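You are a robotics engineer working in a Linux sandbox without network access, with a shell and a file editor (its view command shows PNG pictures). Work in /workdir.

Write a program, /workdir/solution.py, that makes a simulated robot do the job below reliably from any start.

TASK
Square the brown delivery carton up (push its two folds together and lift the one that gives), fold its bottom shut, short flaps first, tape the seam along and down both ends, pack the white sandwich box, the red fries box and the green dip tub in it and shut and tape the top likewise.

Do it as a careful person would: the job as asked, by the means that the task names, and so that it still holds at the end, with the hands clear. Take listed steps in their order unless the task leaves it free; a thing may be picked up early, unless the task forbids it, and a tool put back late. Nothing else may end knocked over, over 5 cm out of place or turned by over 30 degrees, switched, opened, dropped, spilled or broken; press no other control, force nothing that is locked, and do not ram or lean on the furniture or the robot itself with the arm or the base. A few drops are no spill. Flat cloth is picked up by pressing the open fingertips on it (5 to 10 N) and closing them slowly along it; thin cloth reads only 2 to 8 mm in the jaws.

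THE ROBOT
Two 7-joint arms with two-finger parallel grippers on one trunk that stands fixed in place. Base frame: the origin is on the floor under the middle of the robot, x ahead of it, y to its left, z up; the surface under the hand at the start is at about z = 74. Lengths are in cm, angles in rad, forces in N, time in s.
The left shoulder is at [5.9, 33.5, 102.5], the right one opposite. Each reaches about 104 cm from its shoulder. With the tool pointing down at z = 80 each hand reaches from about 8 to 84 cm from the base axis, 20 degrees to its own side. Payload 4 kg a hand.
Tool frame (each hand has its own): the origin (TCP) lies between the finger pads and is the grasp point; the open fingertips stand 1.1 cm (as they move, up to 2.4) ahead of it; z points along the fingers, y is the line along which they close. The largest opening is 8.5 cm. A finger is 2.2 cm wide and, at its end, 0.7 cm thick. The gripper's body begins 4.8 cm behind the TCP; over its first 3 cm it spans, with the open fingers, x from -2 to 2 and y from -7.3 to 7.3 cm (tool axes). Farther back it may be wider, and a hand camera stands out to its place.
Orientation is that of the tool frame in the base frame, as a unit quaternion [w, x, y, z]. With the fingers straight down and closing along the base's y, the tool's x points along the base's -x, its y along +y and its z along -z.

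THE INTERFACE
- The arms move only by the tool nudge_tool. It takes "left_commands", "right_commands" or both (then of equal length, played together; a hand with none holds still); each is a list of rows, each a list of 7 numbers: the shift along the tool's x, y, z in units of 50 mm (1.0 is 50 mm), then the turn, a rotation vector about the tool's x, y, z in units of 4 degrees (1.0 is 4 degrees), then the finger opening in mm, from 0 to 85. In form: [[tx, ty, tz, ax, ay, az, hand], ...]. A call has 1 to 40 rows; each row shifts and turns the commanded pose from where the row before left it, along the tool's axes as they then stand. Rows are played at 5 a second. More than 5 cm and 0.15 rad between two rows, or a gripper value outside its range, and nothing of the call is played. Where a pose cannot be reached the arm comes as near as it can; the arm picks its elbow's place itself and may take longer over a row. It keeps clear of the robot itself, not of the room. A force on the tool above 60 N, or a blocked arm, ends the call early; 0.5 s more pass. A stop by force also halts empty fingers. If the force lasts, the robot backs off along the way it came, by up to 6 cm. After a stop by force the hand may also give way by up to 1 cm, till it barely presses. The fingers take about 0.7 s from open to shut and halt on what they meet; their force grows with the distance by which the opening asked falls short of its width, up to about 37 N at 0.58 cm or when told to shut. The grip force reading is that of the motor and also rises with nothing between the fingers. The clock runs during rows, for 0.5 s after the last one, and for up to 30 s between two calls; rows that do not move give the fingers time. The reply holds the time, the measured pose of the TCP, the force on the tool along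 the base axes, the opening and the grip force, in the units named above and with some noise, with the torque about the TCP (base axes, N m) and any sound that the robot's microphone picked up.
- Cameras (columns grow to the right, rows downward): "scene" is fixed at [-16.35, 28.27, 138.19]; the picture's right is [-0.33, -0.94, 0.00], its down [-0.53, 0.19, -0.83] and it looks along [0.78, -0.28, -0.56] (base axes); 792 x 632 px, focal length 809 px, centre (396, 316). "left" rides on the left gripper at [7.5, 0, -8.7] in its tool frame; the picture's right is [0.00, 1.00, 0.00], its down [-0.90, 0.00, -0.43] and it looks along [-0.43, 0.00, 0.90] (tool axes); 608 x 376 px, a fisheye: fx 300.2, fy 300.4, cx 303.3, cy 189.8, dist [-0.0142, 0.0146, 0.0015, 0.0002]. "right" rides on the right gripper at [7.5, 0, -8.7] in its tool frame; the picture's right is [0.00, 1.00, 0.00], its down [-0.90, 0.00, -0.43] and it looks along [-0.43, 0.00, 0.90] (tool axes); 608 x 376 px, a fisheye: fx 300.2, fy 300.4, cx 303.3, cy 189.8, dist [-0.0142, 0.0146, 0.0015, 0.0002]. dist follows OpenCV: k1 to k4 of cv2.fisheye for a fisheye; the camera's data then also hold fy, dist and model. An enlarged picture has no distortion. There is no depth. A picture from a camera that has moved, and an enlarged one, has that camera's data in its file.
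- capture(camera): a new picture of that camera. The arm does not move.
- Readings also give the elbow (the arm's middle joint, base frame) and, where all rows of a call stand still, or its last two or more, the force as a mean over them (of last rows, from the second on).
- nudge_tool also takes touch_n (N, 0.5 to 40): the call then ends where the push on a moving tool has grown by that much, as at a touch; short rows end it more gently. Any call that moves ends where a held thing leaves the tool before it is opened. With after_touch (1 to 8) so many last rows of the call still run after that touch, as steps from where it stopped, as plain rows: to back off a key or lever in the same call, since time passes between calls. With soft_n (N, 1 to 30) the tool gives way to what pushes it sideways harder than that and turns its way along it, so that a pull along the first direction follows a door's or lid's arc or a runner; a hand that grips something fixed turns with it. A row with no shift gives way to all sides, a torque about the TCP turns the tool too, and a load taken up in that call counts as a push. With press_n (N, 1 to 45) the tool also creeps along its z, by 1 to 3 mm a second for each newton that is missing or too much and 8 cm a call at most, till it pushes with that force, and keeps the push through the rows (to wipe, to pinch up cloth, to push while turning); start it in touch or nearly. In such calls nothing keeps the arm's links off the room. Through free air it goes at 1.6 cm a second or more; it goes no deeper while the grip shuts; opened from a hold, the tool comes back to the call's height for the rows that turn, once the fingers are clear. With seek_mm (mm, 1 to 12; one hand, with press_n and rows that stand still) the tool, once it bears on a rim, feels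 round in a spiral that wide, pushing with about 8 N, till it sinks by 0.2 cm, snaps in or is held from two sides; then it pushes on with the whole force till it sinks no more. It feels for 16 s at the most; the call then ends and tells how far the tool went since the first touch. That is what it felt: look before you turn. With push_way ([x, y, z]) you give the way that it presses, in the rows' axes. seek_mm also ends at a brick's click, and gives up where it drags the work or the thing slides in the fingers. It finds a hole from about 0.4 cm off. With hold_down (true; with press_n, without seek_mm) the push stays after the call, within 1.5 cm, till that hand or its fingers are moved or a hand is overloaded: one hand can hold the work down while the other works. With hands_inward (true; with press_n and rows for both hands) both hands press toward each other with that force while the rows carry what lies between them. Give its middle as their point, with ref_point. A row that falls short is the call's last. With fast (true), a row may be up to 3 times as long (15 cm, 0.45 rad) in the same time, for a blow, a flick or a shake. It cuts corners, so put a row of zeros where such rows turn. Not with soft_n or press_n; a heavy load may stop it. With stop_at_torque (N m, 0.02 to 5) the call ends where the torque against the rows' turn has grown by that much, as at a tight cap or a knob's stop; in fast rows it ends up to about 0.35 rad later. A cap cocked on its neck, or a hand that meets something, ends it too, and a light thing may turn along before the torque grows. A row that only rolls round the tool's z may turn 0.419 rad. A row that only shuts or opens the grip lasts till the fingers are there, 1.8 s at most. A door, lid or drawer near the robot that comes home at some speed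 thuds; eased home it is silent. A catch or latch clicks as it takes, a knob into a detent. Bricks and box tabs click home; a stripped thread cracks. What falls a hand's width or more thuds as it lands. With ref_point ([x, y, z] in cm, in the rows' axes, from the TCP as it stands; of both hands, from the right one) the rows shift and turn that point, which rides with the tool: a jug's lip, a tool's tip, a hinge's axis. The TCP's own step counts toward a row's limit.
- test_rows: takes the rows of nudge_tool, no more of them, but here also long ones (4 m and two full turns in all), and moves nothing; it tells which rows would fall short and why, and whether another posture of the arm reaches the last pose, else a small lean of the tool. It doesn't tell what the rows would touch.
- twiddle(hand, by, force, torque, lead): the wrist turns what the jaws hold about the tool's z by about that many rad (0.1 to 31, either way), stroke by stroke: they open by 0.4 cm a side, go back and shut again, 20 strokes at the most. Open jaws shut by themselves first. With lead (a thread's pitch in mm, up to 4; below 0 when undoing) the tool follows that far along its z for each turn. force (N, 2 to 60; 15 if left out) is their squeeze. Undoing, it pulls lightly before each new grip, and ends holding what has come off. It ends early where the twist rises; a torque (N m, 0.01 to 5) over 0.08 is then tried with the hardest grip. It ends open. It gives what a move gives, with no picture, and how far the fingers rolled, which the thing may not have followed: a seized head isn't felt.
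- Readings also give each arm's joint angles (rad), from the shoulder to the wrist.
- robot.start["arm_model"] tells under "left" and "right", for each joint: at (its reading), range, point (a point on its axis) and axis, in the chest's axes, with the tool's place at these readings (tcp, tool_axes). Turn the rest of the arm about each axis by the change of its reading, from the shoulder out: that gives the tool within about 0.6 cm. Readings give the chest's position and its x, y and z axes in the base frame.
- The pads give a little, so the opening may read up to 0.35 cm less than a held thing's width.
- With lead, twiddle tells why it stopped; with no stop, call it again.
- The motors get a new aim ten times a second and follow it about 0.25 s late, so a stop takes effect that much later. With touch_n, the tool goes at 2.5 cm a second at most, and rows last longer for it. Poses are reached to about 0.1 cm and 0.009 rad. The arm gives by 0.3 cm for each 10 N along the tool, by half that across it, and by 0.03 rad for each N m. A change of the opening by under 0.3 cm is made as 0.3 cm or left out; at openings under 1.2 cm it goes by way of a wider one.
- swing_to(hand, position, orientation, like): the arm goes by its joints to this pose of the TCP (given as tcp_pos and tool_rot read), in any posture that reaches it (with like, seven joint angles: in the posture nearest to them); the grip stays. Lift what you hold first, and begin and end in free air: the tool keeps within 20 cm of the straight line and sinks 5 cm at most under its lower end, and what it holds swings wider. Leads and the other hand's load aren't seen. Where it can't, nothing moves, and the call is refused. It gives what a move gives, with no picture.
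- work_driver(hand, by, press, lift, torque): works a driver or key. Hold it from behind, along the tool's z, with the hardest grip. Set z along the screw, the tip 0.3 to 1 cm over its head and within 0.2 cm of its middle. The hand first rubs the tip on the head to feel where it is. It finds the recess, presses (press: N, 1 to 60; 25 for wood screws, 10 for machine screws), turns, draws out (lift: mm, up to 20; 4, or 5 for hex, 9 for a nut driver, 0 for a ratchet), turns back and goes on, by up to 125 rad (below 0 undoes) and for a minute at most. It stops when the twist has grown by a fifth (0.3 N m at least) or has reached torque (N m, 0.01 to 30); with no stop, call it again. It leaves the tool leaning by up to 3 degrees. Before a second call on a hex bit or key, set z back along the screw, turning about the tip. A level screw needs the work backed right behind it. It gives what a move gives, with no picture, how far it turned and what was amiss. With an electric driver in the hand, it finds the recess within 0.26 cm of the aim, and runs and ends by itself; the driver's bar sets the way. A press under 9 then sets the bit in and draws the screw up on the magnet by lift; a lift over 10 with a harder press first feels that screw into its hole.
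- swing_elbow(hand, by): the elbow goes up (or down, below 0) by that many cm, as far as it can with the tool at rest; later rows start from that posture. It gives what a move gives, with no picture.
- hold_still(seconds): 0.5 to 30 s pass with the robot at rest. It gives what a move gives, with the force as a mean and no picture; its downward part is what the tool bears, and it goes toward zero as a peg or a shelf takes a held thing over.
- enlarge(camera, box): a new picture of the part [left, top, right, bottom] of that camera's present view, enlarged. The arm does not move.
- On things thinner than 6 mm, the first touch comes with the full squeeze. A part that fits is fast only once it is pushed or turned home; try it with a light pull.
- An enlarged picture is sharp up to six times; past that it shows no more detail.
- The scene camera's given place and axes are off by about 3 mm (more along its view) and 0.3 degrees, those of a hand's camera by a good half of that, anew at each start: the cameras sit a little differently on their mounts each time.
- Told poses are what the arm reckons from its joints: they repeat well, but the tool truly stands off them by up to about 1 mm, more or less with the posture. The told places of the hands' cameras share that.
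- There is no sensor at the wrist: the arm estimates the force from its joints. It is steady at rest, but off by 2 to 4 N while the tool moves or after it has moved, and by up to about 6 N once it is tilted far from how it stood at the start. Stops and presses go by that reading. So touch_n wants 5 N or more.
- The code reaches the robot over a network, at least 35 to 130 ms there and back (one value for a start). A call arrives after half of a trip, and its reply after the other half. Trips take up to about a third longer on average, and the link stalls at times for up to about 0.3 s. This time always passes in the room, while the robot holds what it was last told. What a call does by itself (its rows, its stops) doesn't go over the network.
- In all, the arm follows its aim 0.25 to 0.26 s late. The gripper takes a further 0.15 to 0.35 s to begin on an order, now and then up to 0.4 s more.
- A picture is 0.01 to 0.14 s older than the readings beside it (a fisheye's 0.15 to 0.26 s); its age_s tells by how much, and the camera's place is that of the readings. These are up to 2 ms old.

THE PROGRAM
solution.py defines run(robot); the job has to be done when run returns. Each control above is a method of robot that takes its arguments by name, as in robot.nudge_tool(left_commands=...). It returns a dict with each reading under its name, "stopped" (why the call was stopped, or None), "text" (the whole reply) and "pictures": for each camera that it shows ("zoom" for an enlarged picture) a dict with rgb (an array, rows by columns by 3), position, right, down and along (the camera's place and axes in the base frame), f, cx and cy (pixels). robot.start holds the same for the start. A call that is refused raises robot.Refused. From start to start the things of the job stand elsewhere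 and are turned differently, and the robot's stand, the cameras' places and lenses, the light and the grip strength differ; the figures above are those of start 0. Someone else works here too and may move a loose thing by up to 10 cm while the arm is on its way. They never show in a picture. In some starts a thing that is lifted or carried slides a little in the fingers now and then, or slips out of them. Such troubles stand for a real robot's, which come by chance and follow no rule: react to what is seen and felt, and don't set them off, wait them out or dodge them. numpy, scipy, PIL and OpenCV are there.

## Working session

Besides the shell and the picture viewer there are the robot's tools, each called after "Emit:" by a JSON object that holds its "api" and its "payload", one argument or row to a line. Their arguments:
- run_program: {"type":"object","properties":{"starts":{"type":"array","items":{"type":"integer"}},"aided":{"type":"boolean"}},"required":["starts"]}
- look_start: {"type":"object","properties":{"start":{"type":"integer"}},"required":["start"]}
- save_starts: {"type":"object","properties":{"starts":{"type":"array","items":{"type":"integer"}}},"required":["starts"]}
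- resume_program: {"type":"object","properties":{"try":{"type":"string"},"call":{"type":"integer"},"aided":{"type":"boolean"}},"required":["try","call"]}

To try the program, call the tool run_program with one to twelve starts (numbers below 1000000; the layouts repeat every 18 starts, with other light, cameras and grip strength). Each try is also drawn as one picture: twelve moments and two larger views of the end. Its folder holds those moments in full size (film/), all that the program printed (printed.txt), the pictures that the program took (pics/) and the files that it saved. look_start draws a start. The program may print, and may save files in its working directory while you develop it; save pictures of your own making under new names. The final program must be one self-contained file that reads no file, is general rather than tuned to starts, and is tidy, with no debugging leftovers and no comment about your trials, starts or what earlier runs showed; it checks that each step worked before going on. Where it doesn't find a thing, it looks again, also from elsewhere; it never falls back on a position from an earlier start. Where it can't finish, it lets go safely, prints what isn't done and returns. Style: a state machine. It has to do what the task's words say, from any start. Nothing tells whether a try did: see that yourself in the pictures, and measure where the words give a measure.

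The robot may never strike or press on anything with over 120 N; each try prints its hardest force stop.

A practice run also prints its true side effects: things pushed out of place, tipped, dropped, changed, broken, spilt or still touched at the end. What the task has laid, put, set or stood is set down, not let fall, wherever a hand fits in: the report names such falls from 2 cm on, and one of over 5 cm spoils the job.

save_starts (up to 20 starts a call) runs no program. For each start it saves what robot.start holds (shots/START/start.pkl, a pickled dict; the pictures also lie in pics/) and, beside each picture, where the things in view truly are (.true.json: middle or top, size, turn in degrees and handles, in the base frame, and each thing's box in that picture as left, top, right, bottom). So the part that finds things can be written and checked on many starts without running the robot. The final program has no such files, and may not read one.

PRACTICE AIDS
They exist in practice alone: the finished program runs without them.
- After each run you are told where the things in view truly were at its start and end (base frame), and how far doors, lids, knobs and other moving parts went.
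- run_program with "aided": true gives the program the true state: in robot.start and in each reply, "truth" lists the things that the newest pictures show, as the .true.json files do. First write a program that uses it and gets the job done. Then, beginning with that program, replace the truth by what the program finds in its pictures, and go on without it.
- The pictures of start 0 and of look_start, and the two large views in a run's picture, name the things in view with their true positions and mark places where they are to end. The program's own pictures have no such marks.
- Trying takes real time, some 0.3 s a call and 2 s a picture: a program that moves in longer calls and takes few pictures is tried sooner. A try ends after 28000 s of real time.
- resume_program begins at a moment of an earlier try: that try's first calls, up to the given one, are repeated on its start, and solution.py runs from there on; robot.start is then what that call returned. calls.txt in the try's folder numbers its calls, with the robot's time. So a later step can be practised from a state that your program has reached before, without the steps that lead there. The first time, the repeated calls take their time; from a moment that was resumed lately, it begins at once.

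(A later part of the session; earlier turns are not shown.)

View /workdir/runs/058_start335/film.png

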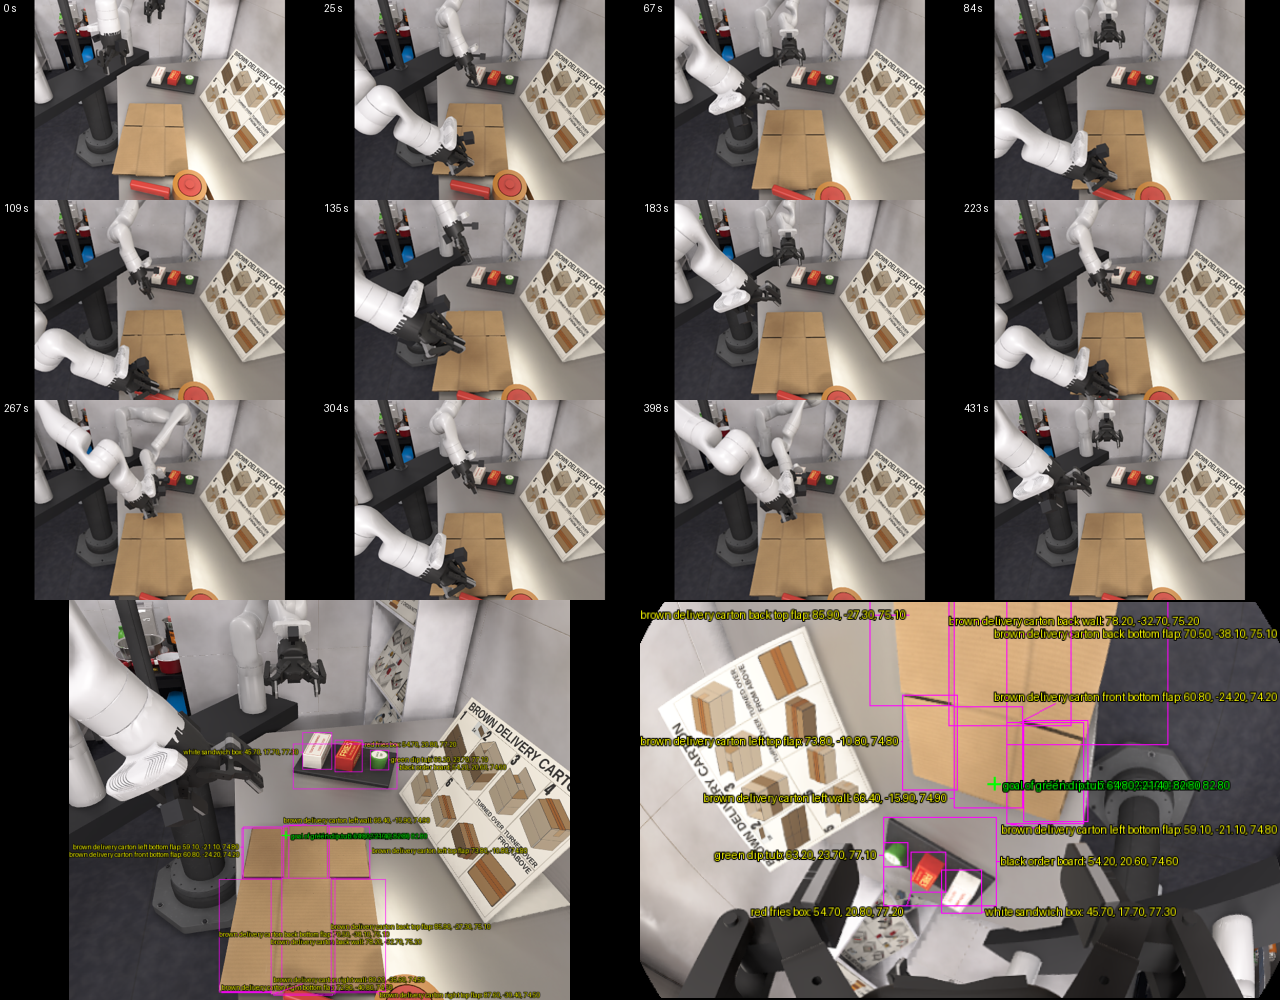

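```bash
cd /workdir && sed -n 1,330p src/50_job.py
```

```text
# --------------------------------------------------------------------------------------------- job

class Roller:
    """The tape gun's roller on one face of the carton. A spot is its x, the gun's lean and its height over the top."""

    def __init__(self, job, spot, push):
        self.job, self.spot, self.push = job, spot, push
        self.force, self.moment, self.width = job.arms.force('right'), job.arms.moment('right'), job.arms.width('right')
        self.land()

    def load(self):
        return (self.force - self.job.arms.force('right')) @ self.job.box.R @ self.push

    def leverage(self):
        """The moment with which the load twists the handle in the fingers, in N m."""
        return abs((self.moment - self.job.arms.moment('right')) @ self.job.box.R[:, 1])

    def overloaded(self):
        """Whether the roller bears hard, or the handle begins to pry the fingers open."""
        return self.load() > 14 or self.job.arms.width('right') > self.width + 0.06

    def land(self):
        """Go on toward the card till tape is heard to come off, or the roller bears on it."""
        for _ in range(14):
            self.job.lead(step=0.5, hold=2, right=self.job.roller(self.spot))
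            if self.load() > 8 or self.leverage() > 0.8 or self.overloaded():
                return
            self.spot = self.spot + 0.25 * self.push
            if 'rip' in self.job.arms.heard:
                return
        raise Trouble('the roller does not meet the carton')

    def roll(self, *strokes):
        """Roll on by strokes, pressing just so hard that tape comes off in each."""
        for stroke in strokes:
            self.job.lead(step=0.6, hold=2, right=self.job.roller(self.spot, self.spot + stroke))
            self.spot = self.spot + stroke
            if self.overloaded():
                self.spot = self.spot - 0.2 * self.push
            elif 'rip' not in self.job.arms.heard:
                self.spot = self.spot + 0.25 * self.push
                self.land()

    def lift(self, *offsets, to):
        """Leave the face and go round the corner."""
        self.job.lead(step=0.7, turn=5, hold=2, right=self.job.roller(*(self.spot + offset for offset in offsets), to))


class Job:
    """The state machine. Each state does one step, checks it and returns the next state."""

    ATTEMPTS, STEPS = 5, 100     # at the most: of one step, and in all
    COURSE = [(23, -10, -TAIL), (13, -32, -TAIL), (11, 8, 1), (-12, 28, 1), (-13, 58, -TAIL)]     # of the roller, in short

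    def __init__(self, robot):
        self.robot = robot
        self.arms = Arms(robot, self.clearance)
        self.eyes = Eyes(robot, self.arms)
        self.box, self.shape = None, Shape(LYING, shear=FLAT)
        self.bench = self.work = self.siding = self.gun = self.gun_home = self.interrupted = None
        self.food, self.packed = {}, {}     # places outside the carton and in it
        self.rolled, self.taped = False, set()
        self.setbacks = Counter()

    def run(self, state):
        for step in count():
            if not state:
                return
            if step == self.STEPS:
                state = self.give_up
            try:
                state = state()
            except (Trouble, self.robot.Refused) as trouble:
                print(f'{state.__name__}: {trouble}')
                state = self.recover(state, trouble)

    def recover(self, state, trouble):
        """Get clear of everything; then try the step again, or give up."""
        step = state.__name__, self.shape.turns, len(self.food)
        self.setbacks[step] += 1
        if isinstance(trouble, Slip) and trouble.thing == GUN:
            self.gun = Pose.on_table(*trouble.place.p[:2], self.gun.yaw, GUN_HEIGHT)
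        elif isinstance(trouble, Slip):
            self.food[trouble.thing] = Pose.on_table(*trouble.place.p[:2], trouble.place.yaw)
        try:
            self.back_off()
        except (Trouble, self.robot.Refused) as more:
            print(f'back_off: {more}')
        if state == self.give_up:
            return None
        if self.setbacks[step] >= self.ATTEMPTS:
            return self.give_up
        if state in (self.fetch_gun, self.tape, self.return_gun, self.lift_gun, self.push_gun, self.slide_gun, self.overturn_gun):
            return self.return_gun if self.arms.carrying['right'] else self.locate_gun
        if state in (self.check_square, self.draw_in, self.turn) and self.shape.turns == LYING:
            return self.square if state == self.check_square else self.check_square
        if state in (self.turn, self.fold_short, self.fold_long):
            self.interrupted = state
            return self.locate_carton
        if state == self.inspect:
            return self.inspect if self.rolled else self.fetch_gun
        if state in (self.pack, self.put_in, self.pass_on, self.slide_food):
            return self.pack if any(self.arms.carrying.values()) else self.locate_food
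        return state

    # ------------------------------------------------------------------------------------- helpers

    @property
    def deck(self):
        return MIDDLE[self.shape.turns] + 5.3

    def off_carton(self, points, box=None):
        corners = np.vstack(carton_model(self.shape)['brown'])
        beyond = np.abs((box or self.box).local(points) - (corners.max(0) + corners.min(0)) / 2) - np.ptp(corners, axis=0) / 2
        return np.linalg.norm(excess(beyond), axis=1) + np.minimum(beyond.max(1), 0)

    def room(self, points, box=None):
        """How far points are from the leaflet and from the carton, where it is or at another place."""
        return np.minimum(self.off_carton(points, box), self.bench.leaflet(points))

    def clearance(self, points):
        """The same, and from what lies low on the table, hangs high over it or stands at its far side."""
        height = points[:, 2] - TABLE
        if not self.bench:
            return np.minimum(height - 27, 64 - height)
        depth = self.bench.edge.local(points)[:, 1]
        return np.minimum.reduce([self.room(points), height - 5, 78 - height, np.maximum(44 - depth, 64 - height), 58 - depth])

    def lead(self, **order):
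        """Arms.move with the ways given in the carton's axes."""
        for hand in set(HANDS) & set(order):
            order[hand] = [self.box @ pose for pose in listed(order[hand])]
        return self.arms.move(**order)

    def rise(self, *hands, height):
        """Lift hands that are lower to that height over the table."""
        aims = {hand: self.arms.aim[hand] for hand in hands if self.arms.aim[hand].p[2] < TABLE + height}
        if aims:
            self.arms.move(**{hand: [within_reach(hand, aim.moved(share * (TABLE + height - aim.p[2]) * Z), REACH - 1)
                                     for share in (0.5, 1)] for hand, aim in aims.items()})

    def back_off(self):
        arms = self.arms
        arms.settle(*HANDS)
        if self.gun_upright():
            self.rise('right', height=self.deck + 23)
            self.lead(right=self.roller((20, 0, 5)))
        for hand in HANDS:
            if not arms.carrying[hand] and arms.aim[hand].p[2] < TABLE + self.deck + 13:
                arms.set_fingers(hand, min(85, 10 * arms.width(hand) + 10))
                arms.move(step=1, **{hand: within_reach(hand, arms.aim[hand].moved(Z - 5 * arms.aim[hand].R[:, 2]), REACH)})
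        self.rise(*(hand for hand in HANDS if arms.carrying[hand] != GUN), height=self.deck + 14)

    def close_in(self, name, place, find, ways, near=2.0):
        """Go to the start of the ways that suit a thing's place and look, till it is seen in that place."""
        for attempt in range(6):
            hovering = {hand: [within_reach(hand, way[0], REACH), *way[1:]] for hand, way in ways(place).items()}
            self.arms.travel(**hovering)
            seen = find(place)
            if seen and place.gap(seen)[0] < near and place.gap(seen)[1] < 4 * near:
                return seen
            place = seen or self.look_around(name, place, find, list(hovering))
            if name == CARTON:
                self.box = place
        raise Trouble(f'the {name} does not stay in one place')

    def look_around(self, name, place, find, hands):
        """Look for a thing again from higher up and from other sides."""
        for offset in (vec(-8, 0, 0), vec(-4, 9, 0), vec(-4, -9, 0), vec(18, 6, 0), vec(14, -18, 0)):
            self.arms.travel(**{hand: overlooking(hand, place.p + offset - 16 * SIDE[hand] * (len(hands) - 1) * Y) for hand in hands})
            seen = find(place)
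            if seen:
                return seen
        raise Trouble(f'the {name} is not to be seen')

    def slide(self, name, place, hands, handy):
        """Slide a thing by a fingertip on its top, the shortest free way to a place that is handy. Tells that place, or None."""
        balls = placed(thing_balls(name), place)
        height, behind, press = (2.6, 2.7, 0.35) if name == GUN else (SIZE[name][2], 1, 0.15)     # behind the knob on the gun's hub

        def gaps(shift):
            """From each of the other things, and from the table's edge."""
            points = balls[:, :3] + shift
            distances = [self.off_carton(points), self.bench.leaflet(points), np.abs(self.bench.off_board(points)),
                         *(outside(other.local(points), SIZE[n][0] / 2, SIZE[n][1] / 2) for n, other in self.food.items() if n != name)]
            if name != GUN:
                distances.append(outside(self.gun.local(points) + 4 * X, 15, 7))
            return np.append(np.min(distances - balls[:, 3], 1), self.bench.edge.local(place.p + shift)[1] - 8)

        for length, angle in product((3, 6, 10, 15, 21), range(0, 360, 20)):
            shift = length * rot(Z, angle) @ X
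            if np.all([gaps(share * shift) for share in np.linspace(0.1, 1, 7)] > np.minimum(gaps(0 * X), 0) - 0.2):
                top = place.p + height * Z - behind * unit(shift)
                ways = {hand: way for hand in hands if (way := sliding(hand, top, shift, self.room))}
                if ways and handy(place.moved(shift - unit(shift))):
                    break
        else:
            return None
        arms, hand = self.arms, min(ways, key=lambda hand: ways[hand][0].R[2, 2])
        self.stand_by(hand)
        arms.travel(**{hand: ways[hand]})
        if not arms.move(step=0.3, touch=6, **{hand: ways[hand][1].moved(-2 * Z)}):
            raise Trouble(f'the fingertip misses the {name}')
        pressed = arms.aim[hand].moved(-press * Z)
        arms.move(step=0.6, hold=1, **{hand: [pressed, pressed.moved(shift), pressed.moved(shift + 3 * Z)]})
        self.rise(hand, height=18)
        return place.moved(shift)

    def stand_by(self, hand):
        """Take the other hand out of this one's way."""
        if hand == 'right':
            self.arms.travel(left=parked('left'))
        else:
            self.arms.travel(right=within_reach('right', self.box @ watching('right', self.deck)))

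    def find_carton(self, near=2.0, **ways):
        """Go to the start of ways given in the carton's axes and see where it stands."""
        self.box = self.close_in(CARTON, self.box, lambda guess: self.eyes.carton(guess, self.shape),
                                 lambda box: {hand: [box @ pose for pose in listed(way)] for hand, way in ways.items()}, near)

    def watch(self):
        """Turn both hands' cameras on the carton."""
        self.arms.travel(**{hand: within_reach(hand, self.box @ watching(hand, self.deck)) for hand in HANDS})

    def looks_like(self, *shapes):
        """Take on the likeliest of the shapes and tell if it is the first."""
        self.shape, self.box = self.eyes.likeliest(self.box, shapes)
        return self.shape == shapes[0]

    # ------------------------------------------------------------------------- finding and squaring

    def survey(self):
        found = self.eyes.survey()
        for places in ([(55, 22), (72, -40)], [(62, 10), (60, -52)], [(45, 34), (62, -18)], None):
            missing = [name for name in (CARTON, GUN, *SIZE) if name not in found]
            if not missing:
                break
            if places is None:
                raise Trouble('not found: ' + ', '.join(missing))
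            self.arms.travel(**{hand: overlooking(hand, place) for hand, place in zip(HANDS, places)})
            found = {**found, **self.eyes.survey()}
        self.box, self.gun = found.pop(CARTON), found.pop(GUN)
        self.food = {name: found[name] for name in SIZE}
        self.bench = Bench(self.box, self.eyes.table_edge(self.box), self.gun, self.food)
        return self.square

    def make_room(self):
        """Slide the flat to the right, for the left hand to fit in between it and the food."""
        tip = at_fold(-1, -10, 2.5, 12)
        self.stand_by('left')
        self.find_carton(left=[tip.moved(8 * Z), tip])
        before = self.box
        self.lead(step=1.5, left=tip)
        self.lead(step=0.2, touch=7, left=tip.moved(-2.4 * Z))
        self.arms.shift(step=0.5, left=3.5 * before.R[:, 0])
        self.find_carton(near=5, left=tip.moved(vec(2, 0, 8)))
        if before.local(self.box.p)[0] < 1:
            raise Trouble('the flat does not slide')
        return self.square

    def square(self):
        """Push the folds together, lift the right one, and work the creases till the walls stay square."""
        arms = self.arms
        self.looks_like(*(Shape(LYING, shear) for shear in (FLAT, 15, 30, 45, 60, 75, 90)))
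        start = self.shape.shear
        if crowded(self.box, self.food):
            return self.make_room

        def slid(flat, angle):
            """The carton's place at an angle of its walls: it slides away from the food as they rise."""
            return flat.moved(np.interp(angle, [max(start, 25), 120], [0, self.bench.squaring_shift(flat, self.food)]) * flat.R[:, 0])

        def hands(flat, angles, gap=0.0, height=0.0):
            (lean, low), high = fold_posture(flat), wall_tilt(slid(flat, 135))
            ways = {'left': [], 'right': []}
            for angle in angles:
                tips = (at_folds(angle, lean, np.interp(angle, [30, 90], [low, high]), gap) if angle <= 90 else
                        at_walls(angle, high, np.interp(angle, [90, 105, 135], [17, 16.6, 15.8])))
                for hand, tip in zip(HANDS, tips):
                    ways[hand].append(slid(flat, angle) @ tip.moved(height * Z))
            return ways

        def ahead(flat):
            hovers, ways = hands(flat, [start], 1.5, 10), hands(flat, [start, 90, 135])
            return {hand: hovers[hand] + ways[hand] for hand in HANDS}

        flat = self.box = self.close_in(CARTON, self.box, lambda guess: self.eyes.carton(guess, self.shape), ahead)
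        arms.move(step=2, **hands(flat, [start], 1.5, 2.5))
        arms.move(step=1.2, hold=1, **hands(flat, [start], 1.5))
        arms.move(step=0.3, **hands(flat, [start]))
        for angles in ((15, 20), (25, 30), (35, 40), (45, 50), range(55, 91, 5), (91, 95, 100, 105), (110, 115, 120), (125, 130, 135)):
            if angles[-1] > start:
                arms.move(step=0.7, **hands(flat, [angle for angle in angles if angle > start]))
                self.box = slid(flat, angles[-1])
                if arms.squeeze(flat) > 32:
                    raise Trouble('the folds do not give')
        self.shape = Shape(LYING)
        arms.wait(10)
        self.lead(step=1, right=leaning(slid(flat, 135))[::-1])
        return self.check_square

    def check_square(self):
        self.watch()
        if not self.looks_like(*(Shape(LYING, shear) for shear in (90, 60, 30, FLAT))):
            raise Trouble('the carton does not stay square')
        self.work = self.bench.work_place(BOTTOM_UP, self.food)
        return self.draw_in if overreach(self.box) else self.turn

    def draw_in(self):
        """Lean the carton to the end of its hinges and push it to the left, into the right hand's reach."""
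        way, goal = leaning(self.box), self.box.moved(-(overreach(self.box) + 3.5) * self.box.R[:, 0])
        self.arms.travel(left=within_reach('left', goal @ watching('left', self.deck)), right=[self.box @ pose for pose in way])
        self.lead(step=1, right=way)
        self.box = goal
        self.lead(step=0.8, right=way[::-1])
        return self.check_square

    # ------------------------------------------------------------------------------------- turning

    def turn(self):
        """Give the carton a quarter turn away from the robot, on its way to the work place."""
        turns = self.shape.turns
        self.carry(self.box.toward(self.work, 0.5) if turns == BOTTOM_UP else self.work, 90)
        if turns == LYING:
            self.looks_like(Shape(BOTTOM_UP), self.shape)
        else:
            self.shape, self.box = self.eyes.stance(self.box, self.shape)
        if self.shape.turns == turns:
            raise Trouble('the carton has not turned')
        return {BOTTOM_UP: self.fold_short, ON_ITS_SIDE: self.turn, UPRIGHT: self.pack}[self.shape.turns]
```

```bash
cd /workdir && sed -n 330,720p src/50_job.py
```

```text
        return {BOTTOM_UP: self.fold_short, ON_ITS_SIDE: self.turn, UPRIGHT: self.pack}[self.shape.turns]

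    def carry(self, goal, angle):
        """Take the carton between both hands and set it down at the goal, turned by 0 or 90 degrees."""
        turns = self.shape.turns
        heights = MIDDLE[turns], MIDDLE[turns + angle // 90]
        offset = {ON_ITS_SIDE: -2 * Y, UPRIGHT: 2 * Z}.get(turns, 0 * Z)

        def hands(box, *stages):
            """Both ways through stages of share of the way, lift and gap."""
            tilts = [least_tilt(place, lambda tilt: pivot((height + 4) * Z, tilt, 3)) for place, height in zip((box, goal), heights)]
            ways = {'left': [], 'right': []}
            for share, lift, gap in stages:
                c, s = cos_sin(share * angle)
                middle = (heights[0] * c + heights[1] * s + lift) * Z + rot(X, -share * angle) @ offset
                place = box.toward(goal, share)
                ways['left'].append(place @ turner(middle, 15 + angle * (0.5 - share), gap))
                ways['right'].append(place @ pivot(middle, tilts[0] + share * (tilts[1] - tilts[0]), gap))
            return ways

        def go(*stages, **order):
            self.arms.move(**hands(self.box, *stages), **order)

        known, bite = self.box, 1.2 if self.taped else 0.5
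        aloft = [(share, 1.2 if angle else 2, -bite) for share in np.linspace(0, 1, 13)]
        seen = self.close_in(CARTON, known, lambda guess: self.eyes.carton(guess, self.shape),
                             lambda box: hands(box, (0, 4, 5), *aloft[::3], (1, 4, 5)))
        self.box = known.toward(seen, 0.5) if known.gap(seen)[0] < 1.5 and known.gap(seen)[1] < 7 else seen
        go((0, 0, 2), step=2)
        go((0, 0, -bite), step=0.4, hold=3)
        if self.arms.spread(self.box) < 0.2:
            go((0, 0, 4), step=1)
            raise Trouble('the hands do not feel the carton')
        go(*aloft, step=1, turn=4)
        go((1, 0.1, -bite), step=0.3, hold=2)
        go((1, 0.1, 1), step=0.4)
        go((1, 0.1, 4), (1, 4, 5), step=2, hold=1)
        self.box = goal

    def locate_carton(self):
        """See from a distance where a setback has left the carton; then take the interrupted step up again."""
        def find(guess):
            return self.eyes.carton(guess, self.shape)

        self.watch()
        self.box = find(self.box) or self.look_around(CARTON, self.box, find, HANDS)
        return self.interrupted

    def put_right(self):
        """Carry the carton to where it is worked on if it is not there. Tells whether it had to."""
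        goal = self.siding or self.work
        distance, angle = self.box.gap(goal)
        if distance > 4 or angle > 12:
            self.carry(goal, 0)
            return True
        return False

    # ------------------------------------------------------------------------------------- folding

    def fold_short(self):
        """Press both short flaps in past level, so that they stay nearly flat."""
        deck, deepest = self.deck, 130 if self.shape.turns == BOTTOM_UP else 120

        def flaps(angles, shift=0 * X):
            return {hand: [at_short_flap(SIDE[hand], deck, angle).moved(shift * vec(SIDE[hand], 1, 1)) for angle in angles]
                    for hand in HANDS}

        hovers = flaps([-20], vec(2, 0, 5))
        self.find_carton(**{hand: hovers[hand] + way for hand, way in flaps([0, 60, deepest]).items()})
        if self.put_right():
            return self.fold_short
        self.lead(step=2, **flaps([-20]))
        self.lead(step=1, **flaps(range(-10, deepest + 1, 10)))
        self.arms.wait(10)
        self.lead(step=1.2, **flaps(range(deepest - 10, 49, -10)))
        self.lead(step=2, **{hand: way + hovers[hand] for hand, way in flaps([20], 2 * Z).items()})
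        self.watch()
        if not self.looks_like(self.shape._replace(short=77), self.shape._replace(short=20)):
            raise Trouble('the short flaps do not stay down')
        return self.fold_long

    def fold_long(self):
        """Crease the next long flap over the short ones, which the right hand holds down for the first."""
        arms, deck = self.arms, self.deck
        side, name = (-1, 'near') if self.shape.near < 30 else (1, 'far')
        rest = getattr(self.shape, name)

        def flap(angles, grip=0, back=0.0):
            return [at_long_flap(side, deck, angle, grip, back) for angle in angles]

        holder = [on_short_flaps(deck, height) for height in (12, 3, -1.5)] if side < 0 else watching('right', deck)
        self.find_carton(left=flap([rest], 40, 7) + flap([rest, 75]), right=holder)
        if self.put_right():
            return self.fold_long
        self.lead(step=2, left=flap([rest], 40, 7) + flap([rest], 40))
        arms.set_fingers('left', 0)
        if not 0.1 < arms.width('left') < 0.9:
            raise Trouble(f'the fingers missed the {name} flap')
        if side < 0:
            self.lead(step=1.5, hold=2, right=holder)
        self.lead(left=flap(range(rest + 5, 46, 5)))
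        if side < 0:
            arms.move(step=2, right=[within_reach('right', self.box @ holder[0].moved(x * X), REACH) for x in (0, 12)])
        self.lead(left=flap(range(50, 76, 5)))
        arms.wait(8)
        self.lead(left=flap(range(70, 39, -5)))
        arms.set_fingers('left', 30)
        self.lead(hold=1, left=flap([40], 40, 7))
        if not self.looks_like(self.shape._replace(**{name: 38}), self.shape._replace(**{name: 5})):
            raise Trouble(f'the {name} flap has sprung back')
        return self.fold_long if self.shape.far < 30 else self.fetch_gun

    # -------------------------------------------------------------------------------------- taping

    def fetch_gun(self):
        arms = self.arms

        def way(gun):
            skew = gun_skew(gun)
            grip = (gun @ gun_grip(skew)).opened(55 + 0.4 * abs(skew))
            upright = [self.box @ taping(x, self.deck + z, lean) @ gun_grip() for x, lean, z in self.COURSE]
            lifted = within_reach('right', grip.moved(3 * Z), LADEN)
            return {'right': [grip.moved(7 * Z), grip] + upending(lifted, upright[0], self.room) + upright}

        if not self.rolled:
            arms.travel(left=[self.box @ pose for pose in holding(self.deck)])
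        self.gun = self.close_in(GUN, self.gun, self.eyes.gun, way)
        self.gun_home = self.gun_home or self.gun
        self.take_handle(way(self.gun)['right'][1])
        arms.carrying['right'], arms.held['right'] = GUN, gun_grip()
        arms.move(step=0.7, right=[within_reach('right', arms.aim['right'].moved(lift * Z), LADEN) for lift in (1, 3)])
        return self.return_gun if self.rolled else self.tape

    def lower(self, hand, tool, name):
        """Bring a hand down beside or round a thing, feeling for anything in its way."""
        if self.arms.move(step=0.5, hold=1, touch=7, **{hand: [over(tool, 5), tool]}):
            raise Trouble(f'the fingers do not get down beside the {name}')

    def take_handle(self, tool):
        self.lower('right', tool, GUN)
        self.arms.set_fingers('right', 0)
        if abs(self.arms.width('right') - HANDLE) > 0.25:
            self.arms.set_fingers('right', 70)
            raise Trouble('the fingers missed the handle')

    def fallen_gun(self, guess):
        seen = self.eyes.fallen_gun(guess)
        return seen if seen and self.off_carton(seen.p[None])[0] > 1 and self.bench.edge.local(seen.p)[1] > -1 else None

    def locate_gun(self):
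        """See how the gun lies. One that has fallen may have to be tipped over, slid, turned round or turned over."""
        gun = self.gun = self.look_around(GUN, self.gun, self.fallen_gun, ['right'])
        self.bench.allow_for(placed(thing_balls(GUN), gun))
        if on_edge(gun):
            handy = gun.point(GUN_GRIP)[2] > TABLE + 12 and self.box.local(gun.p)[0] > 16 and not taking(gun, self.room)
            return self.lift_gun if handy else self.push_gun
        turn = gun_turn(gun, self.room, self.bench.edge)
        return self.slide_gun if turn is None else self.push_gun if turn else self.overturn_gun if face_down(gun) else self.fetch_gun

    def lift_gun(self):
        """Take a gun that stands on its nose by the handle, to lay it back in its place."""
        def way(gun):
            grip = (gun @ gun_grip(gun_skew(gun))).opened(70)
            return {'right': [over(grip, 5).moved(-7 * grip.R[:, 2]), grip]}

        self.gun = self.close_in(GUN, self.gun, self.fallen_gun, way)
        self.take_handle(way(self.gun)['right'][1])
        self.arms.carrying['right'], self.arms.held['right'] = GUN, gun_grip()
        self.arms.shift(step=0.7, right=2 * Z + 2 * self.box.R[:, 0])
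        return self.return_gun

    def slide_gun(self):
        slid = self.slide(GUN, self.gun, ['right'], lambda place: gun_turn(place, self.room, self.bench.edge) is not None)
        if not slid:
            raise Trouble('the tape gun lies where no hand gets at it')
        self.gun = slid
        return self.locate_gun

    def push_gun(self):
        """Tip the gun over, or push it round till its handle points toward the hand."""
        gun, room, edge = self.gun, self.room, self.bench.edge
        way = toppling(gun, room, edge) if on_edge(gun) else turning(gun, gun_turn(gun, room, edge), room)
        if not way:
            raise Trouble('the tape gun stands where no hand gets at it')
        self.stand_by('right')
        self.arms.travel(right=[within_reach('right', way[0].moved(9 * Z), REACH), *way])
        self.lower('right', way[0], GUN)
        self.arms.move(step=0.5, hold=2, touch=15, right=way)
        self.rise('right', height=18)
        return self.locate_gun

    def overturn_gun(self):
        """Stand the gun on its nose by a grip that lets it swivel, roll it half round and lay it on its back."""
        def way(gun):
            up, down = overturning(gun)
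            return {'right': [up[0].moved(9 * Z).opened(55), *up, *down]}

        arms = self.arms
        self.gun = self.close_in(GUN, self.gun, self.eyes.overturned_gun, way)
        up, down = overturning(self.gun)
        self.take_handle(up[0])
        arms.set_fingers('right', 10 * HANDLE - 3)
        arms.move(step=1, turn=6, right=up + down[:1])
        arms.move(step=0.5, hold=1, touch=15, right=down)
        self.release('right')
        self.rise('right', height=14)
        return self.locate_gun

    def gun_upright(self):
        return self.arms.carrying['right'] == GUN and (self.arms.aim['right'] @ self.arms.held['right'].inverse()).R[2, 2] < 0.5

    def roller(self, *spots):
        """The tool's poses for spots of the gun's roller: its x, the gun's lean, its height over the carton's top."""
        return [taping(x, self.deck + z, lean) @ self.arms.held['right'] for x, lean, z in spots]

    def tape(self):
        """Hold the long flaps shut and roll the tape up the right end, along the seam and down the left end."""
        arms, deck = self.arms, self.deck
        arms.move(right=upending(arms.aim['right'], self.box @ self.roller(self.COURSE[0])[0], self.room))
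        self.find_carton(left=holding(deck))
        self.check_grip()
        self.lead(step=2, left=[on_long_flaps(deck, 12), on_long_flaps(deck, 7)])
        self.lead(step=1, left=on_long_flaps(deck, 0))
        self.lead(step=0.4, hold=3, left=on_long_flaps(deck, -2.2))

        self.lead(step=1.5, hold=2, right=self.roller((19, -32, -TAIL), (15.5, -32, -TAIL)))
        roller = Roller(self, vec(14.5, -32, -TAIL), -X)
        roller.roll(*[(0, 0, TAIL / 2 - 0.1)] * 2)
        roller.lift((1.5, 7, 0.4), (1.5, 22, 2.8), to=(11.4, 8, 2.6))
        roller = Roller(self, vec(11.4, 8, 2), -Z)
        roller.roll(*[(-2.8, 0, 0)] * 3)
        self.lead(step=0.7, left=on_long_flaps(deck, 2, 85))
        self.lead(left=[on_long_flaps(deck, 3, 0).moved(-3 * X), beside_seam(deck, 3)])
        self.lead(step=0.5, hold=3, left=[beside_seam(deck, 0), beside_seam(deck, -1.5)])
        roller.roll(*[(-3, 4, 0)] * 5)
        roller.lift((-0.4, 2, 1.3), (-3, 12, 1.1), to=(-15.2, 58, -1))
        roller = Roller(self, vec(-14.5, 58, -1), X)
        roller.roll(*[(0, 0, 0.5 - TAIL / 2)] * 2)
        self.cut_tape(roller.spot)

        self.shape, self.rolled = Shape(self.shape.turns, short=90, near=90, far=90), True
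        self.lead(step=1, left=beside_seam(deck, 4))
        self.lead(left=beside_seam(deck, 8).moved(-10 * X))
        return self.return_gun

    def check_grip(self):
        """See how the gun sits in the fingers, so that its roller comes square and in the middle onto the seam."""
        arms = self.arms
        offset = self.eyes.nose_offset(arms.aim['right'] @ arms.held['right'].inverse())
        if abs(offset) > 3.5:
            raise Trouble('the tape gun sits askew in the fingers')
        arms.held['right'] = swivelled(offset).inverse() @ arms.held['right']

    def cut_tape(self, spot):
        """Lean the blade onto the tape, then take the gun back over the carton."""
        for lean in (49, 45, 41, 37, 33):
            self.lead(turn=2, hold=2, right=self.roller((spot[0], lean, spot[2])))
            if self.arms.heard.endswith('snap'):
                break
        self.lead(step=0.7, right=self.roller((-16.5, lean, spot[2])))
        self.lead(right=self.roller((-17, 24, 4), (20, 0, 5)))

    def return_gun(self):
        arms = self.arms
        self.gun = gun_rest(self.gun_home)
        if self.gun_upright():
            lifted = within_reach('right', (self.gun @ gun_grip()).moved(4 * Z), LADEN)
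            arms.move(right=upending(lifted, self.box @ self.roller(self.COURSE[0])[0], self.room)[::-1])
        self.set_down('right', self.gun, 4)
        if not self.eyes.gun(self.gun):
            raise Trouble('the tape gun is not lying in its place')
        return self.inspect

    def inspect(self):
        """See that the flaps are shut and that the tape runs along the seam and down both ends."""
        self.watch()
        turns = self.shape.turns
        shut = self.looks_like(Shape(turns, short=90, near=90, far=90), Shape(turns, short=77, near=38, far=38))
        self.rolled = False
        if not shut or not self.eyes.taped(self.box, self.deck):
            raise Trouble('the tape does not cover the seam and both ends')
        self.taped.add(turns)
        if turns == UPRIGHT:
            return self.finish
        far = not all(self.grip('right', name, {name: place}, packing=True) for name, place in self.food.items())
        self.work = self.bench.work_place(UPRIGHT, self.food, far)
        return self.turn

    # ------------------------------------------------------------------------------------- packing

    def grip(self, hand, name, food, packing=False):
        return choose_grip(hand, name, food, self.box, self.room, packing)

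    def pack(self):
        """Choose how to go on with the next piece of food: it may first have to be passed on, or slid to where it can be."""
        name = next(iter(self.food))
        self.put_back()
        self.put_right()
        if self.grip('right', name, self.food, packing=True):
            return self.put_in
        return self.pass_on if any(self.grip(hand, name, self.food) for hand in HANDS) else self.slide_food

    def put_in(self):
        arms, name = self.arms, next(iter(self.food))
        self.pick('right', name, 22, lambda held: self.box @ berths(name, held, self.packed)[0], packing=True)
        lowered, final = (berth @ arms.held['right'] for berth in berths(name, arms.held['right'], self.packed))
        self.find_carton(right=[lowered.moved(21 * Z), lowered])
        self.lead(step=1.5, right=[lowered.moved(21 * Z), lowered.moved(7 * Z)])
        if not self.lead(step=0.5, touch=8, right=lowered.moved(0.5 * Z)):
            self.lead(step=0.4, hold=2, right=[final.moved(0.5 * Z), final])
        place = arms.pose('right') @ arms.held['right'].inverse()
        if place.p[2] - TABLE + SIZE[name][2] > self.deck - 0.5:
            raise Trouble(f'the {name} does not go in')
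        self.release('right')
        self.food[name] = Pose.on_table(*place.p[:2], place.yaw, place.p[2] - TABLE)
        arms.move(step=2, hold=1, right=arms.aim['right'].moved((TABLE + 22 - place.p[2]) * Z))
        return self.locate_food

    def locate_food(self):
        """See whether the piece of food that was held last lies in the carton, or where else."""
        name = next(iter(self.food))
        guess, find = self.food[name], lambda place: self.eyes.food(name, place)
        hand = min(HANDS, key=lambda hand: self.arms.pose(hand).gap(guess)[0])
        self.box = self.eyes.carton(self.box, self.shape) or self.box
        seen = self.food[name] = find(guess) or self.look_around(name, guess, find, [hand])
        if outside(self.box.local(seen.p), HALF_LENGTH, HALF_WIDTH) < -1.5:
            self.packed[name], self.siding = self.box.inverse() @ self.food.pop(name), None
        elif self.bench.off_board(seen.p) < 0:
            self.food[name] = Pose.on_table(*seen.p[:2], seen.yaw, BOARD)
        return self.pack if self.food else self.fold_short

    def pass_on(self):
        """Take a piece of food by any grip and set it down beside the carton."""
        name = next(iter(self.food))
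        hand = 'left' if self.grip('left', name, self.food) else 'right'
        lift = 8 if self.box.local(self.food[name].p)[0] < -HALF_LENGTH else 22

        def spot(held):
            turns = range(0, 360, 15 if name == TUB else 180)
            return min((self.bench.spot(self.box) @ Pose(0 * X, rot(Z, turn)) for turn in turns),
                       key=lambda place: awkwardness(hand, place @ held, self.box))

        self.pick(hand, name, lift, spot)
        place = spot(self.arms.held[hand])
        self.set_down(hand, place, lift - 1)
        self.food[name] = place
        return self.pack

    def slide_food(self):
        name = next(iter(self.food))
        slid = self.slide(name, self.food[name], HANDS, lambda place: any(self.grip(hand, name, {**self.food, name: place}) for hand in HANDS))
        if not slid:
            return self.make_way
        self.food[name] = slid
        return self.locate_food

    def make_way(self):
        """Choose a place for the carton at which it no longer keeps the hands from the next piece of food."""
        name = next(iter(self.food))

        def handy(box):
            def grip(hand, packing=False):
                return choose_grip(hand, name, self.food, box, lambda points: self.room(points, box) - 0.7, packing)

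            return grip('right', True) or self.bench.room(self.bench.spot(box).point(footprint(6.8, 2.8))).min() > 0 and any(map(grip, HANDS))

        self.siding = next(filter(handy, self.bench.sidings(self.box, self.food)), None)
        if not self.siding:
            raise Trouble(f'the {name} lies where no hand gets at it')
        return self.pack

    def pick(self, hand, name, lift, goal, packing=False):
        """Take a piece of food and lift it, in a posture that suits the place to which a grip takes it."""
        arms = self.arms

        def grip(place):
            self.food[name] = place
            choice = self.grip(hand, name, self.food, packing)
            if not choice:
                raise Trouble(f'the {hand} hand has no grip on the {name} where it lies')
            return choice

        def way(place):
            turned, held = grip(place)
            aloft = [within_reach(hand, (end @ held).moved(lift * Z)) for end in (turned, goal(held))]
            return {hand: [over(turned @ held, 8).opened(78), turned @ held, *aloft, goal(held) @ held]}

        self.stand_by(hand)
        place = self.close_in(name, self.food[name], lambda guess: self.eyes.food(name, guess), way)
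        self.food.update({other: self.eyes.food(other, guess) or guess for other, guess in self.food.items() if other != name})
        self.food[name], held = grip(place)
```

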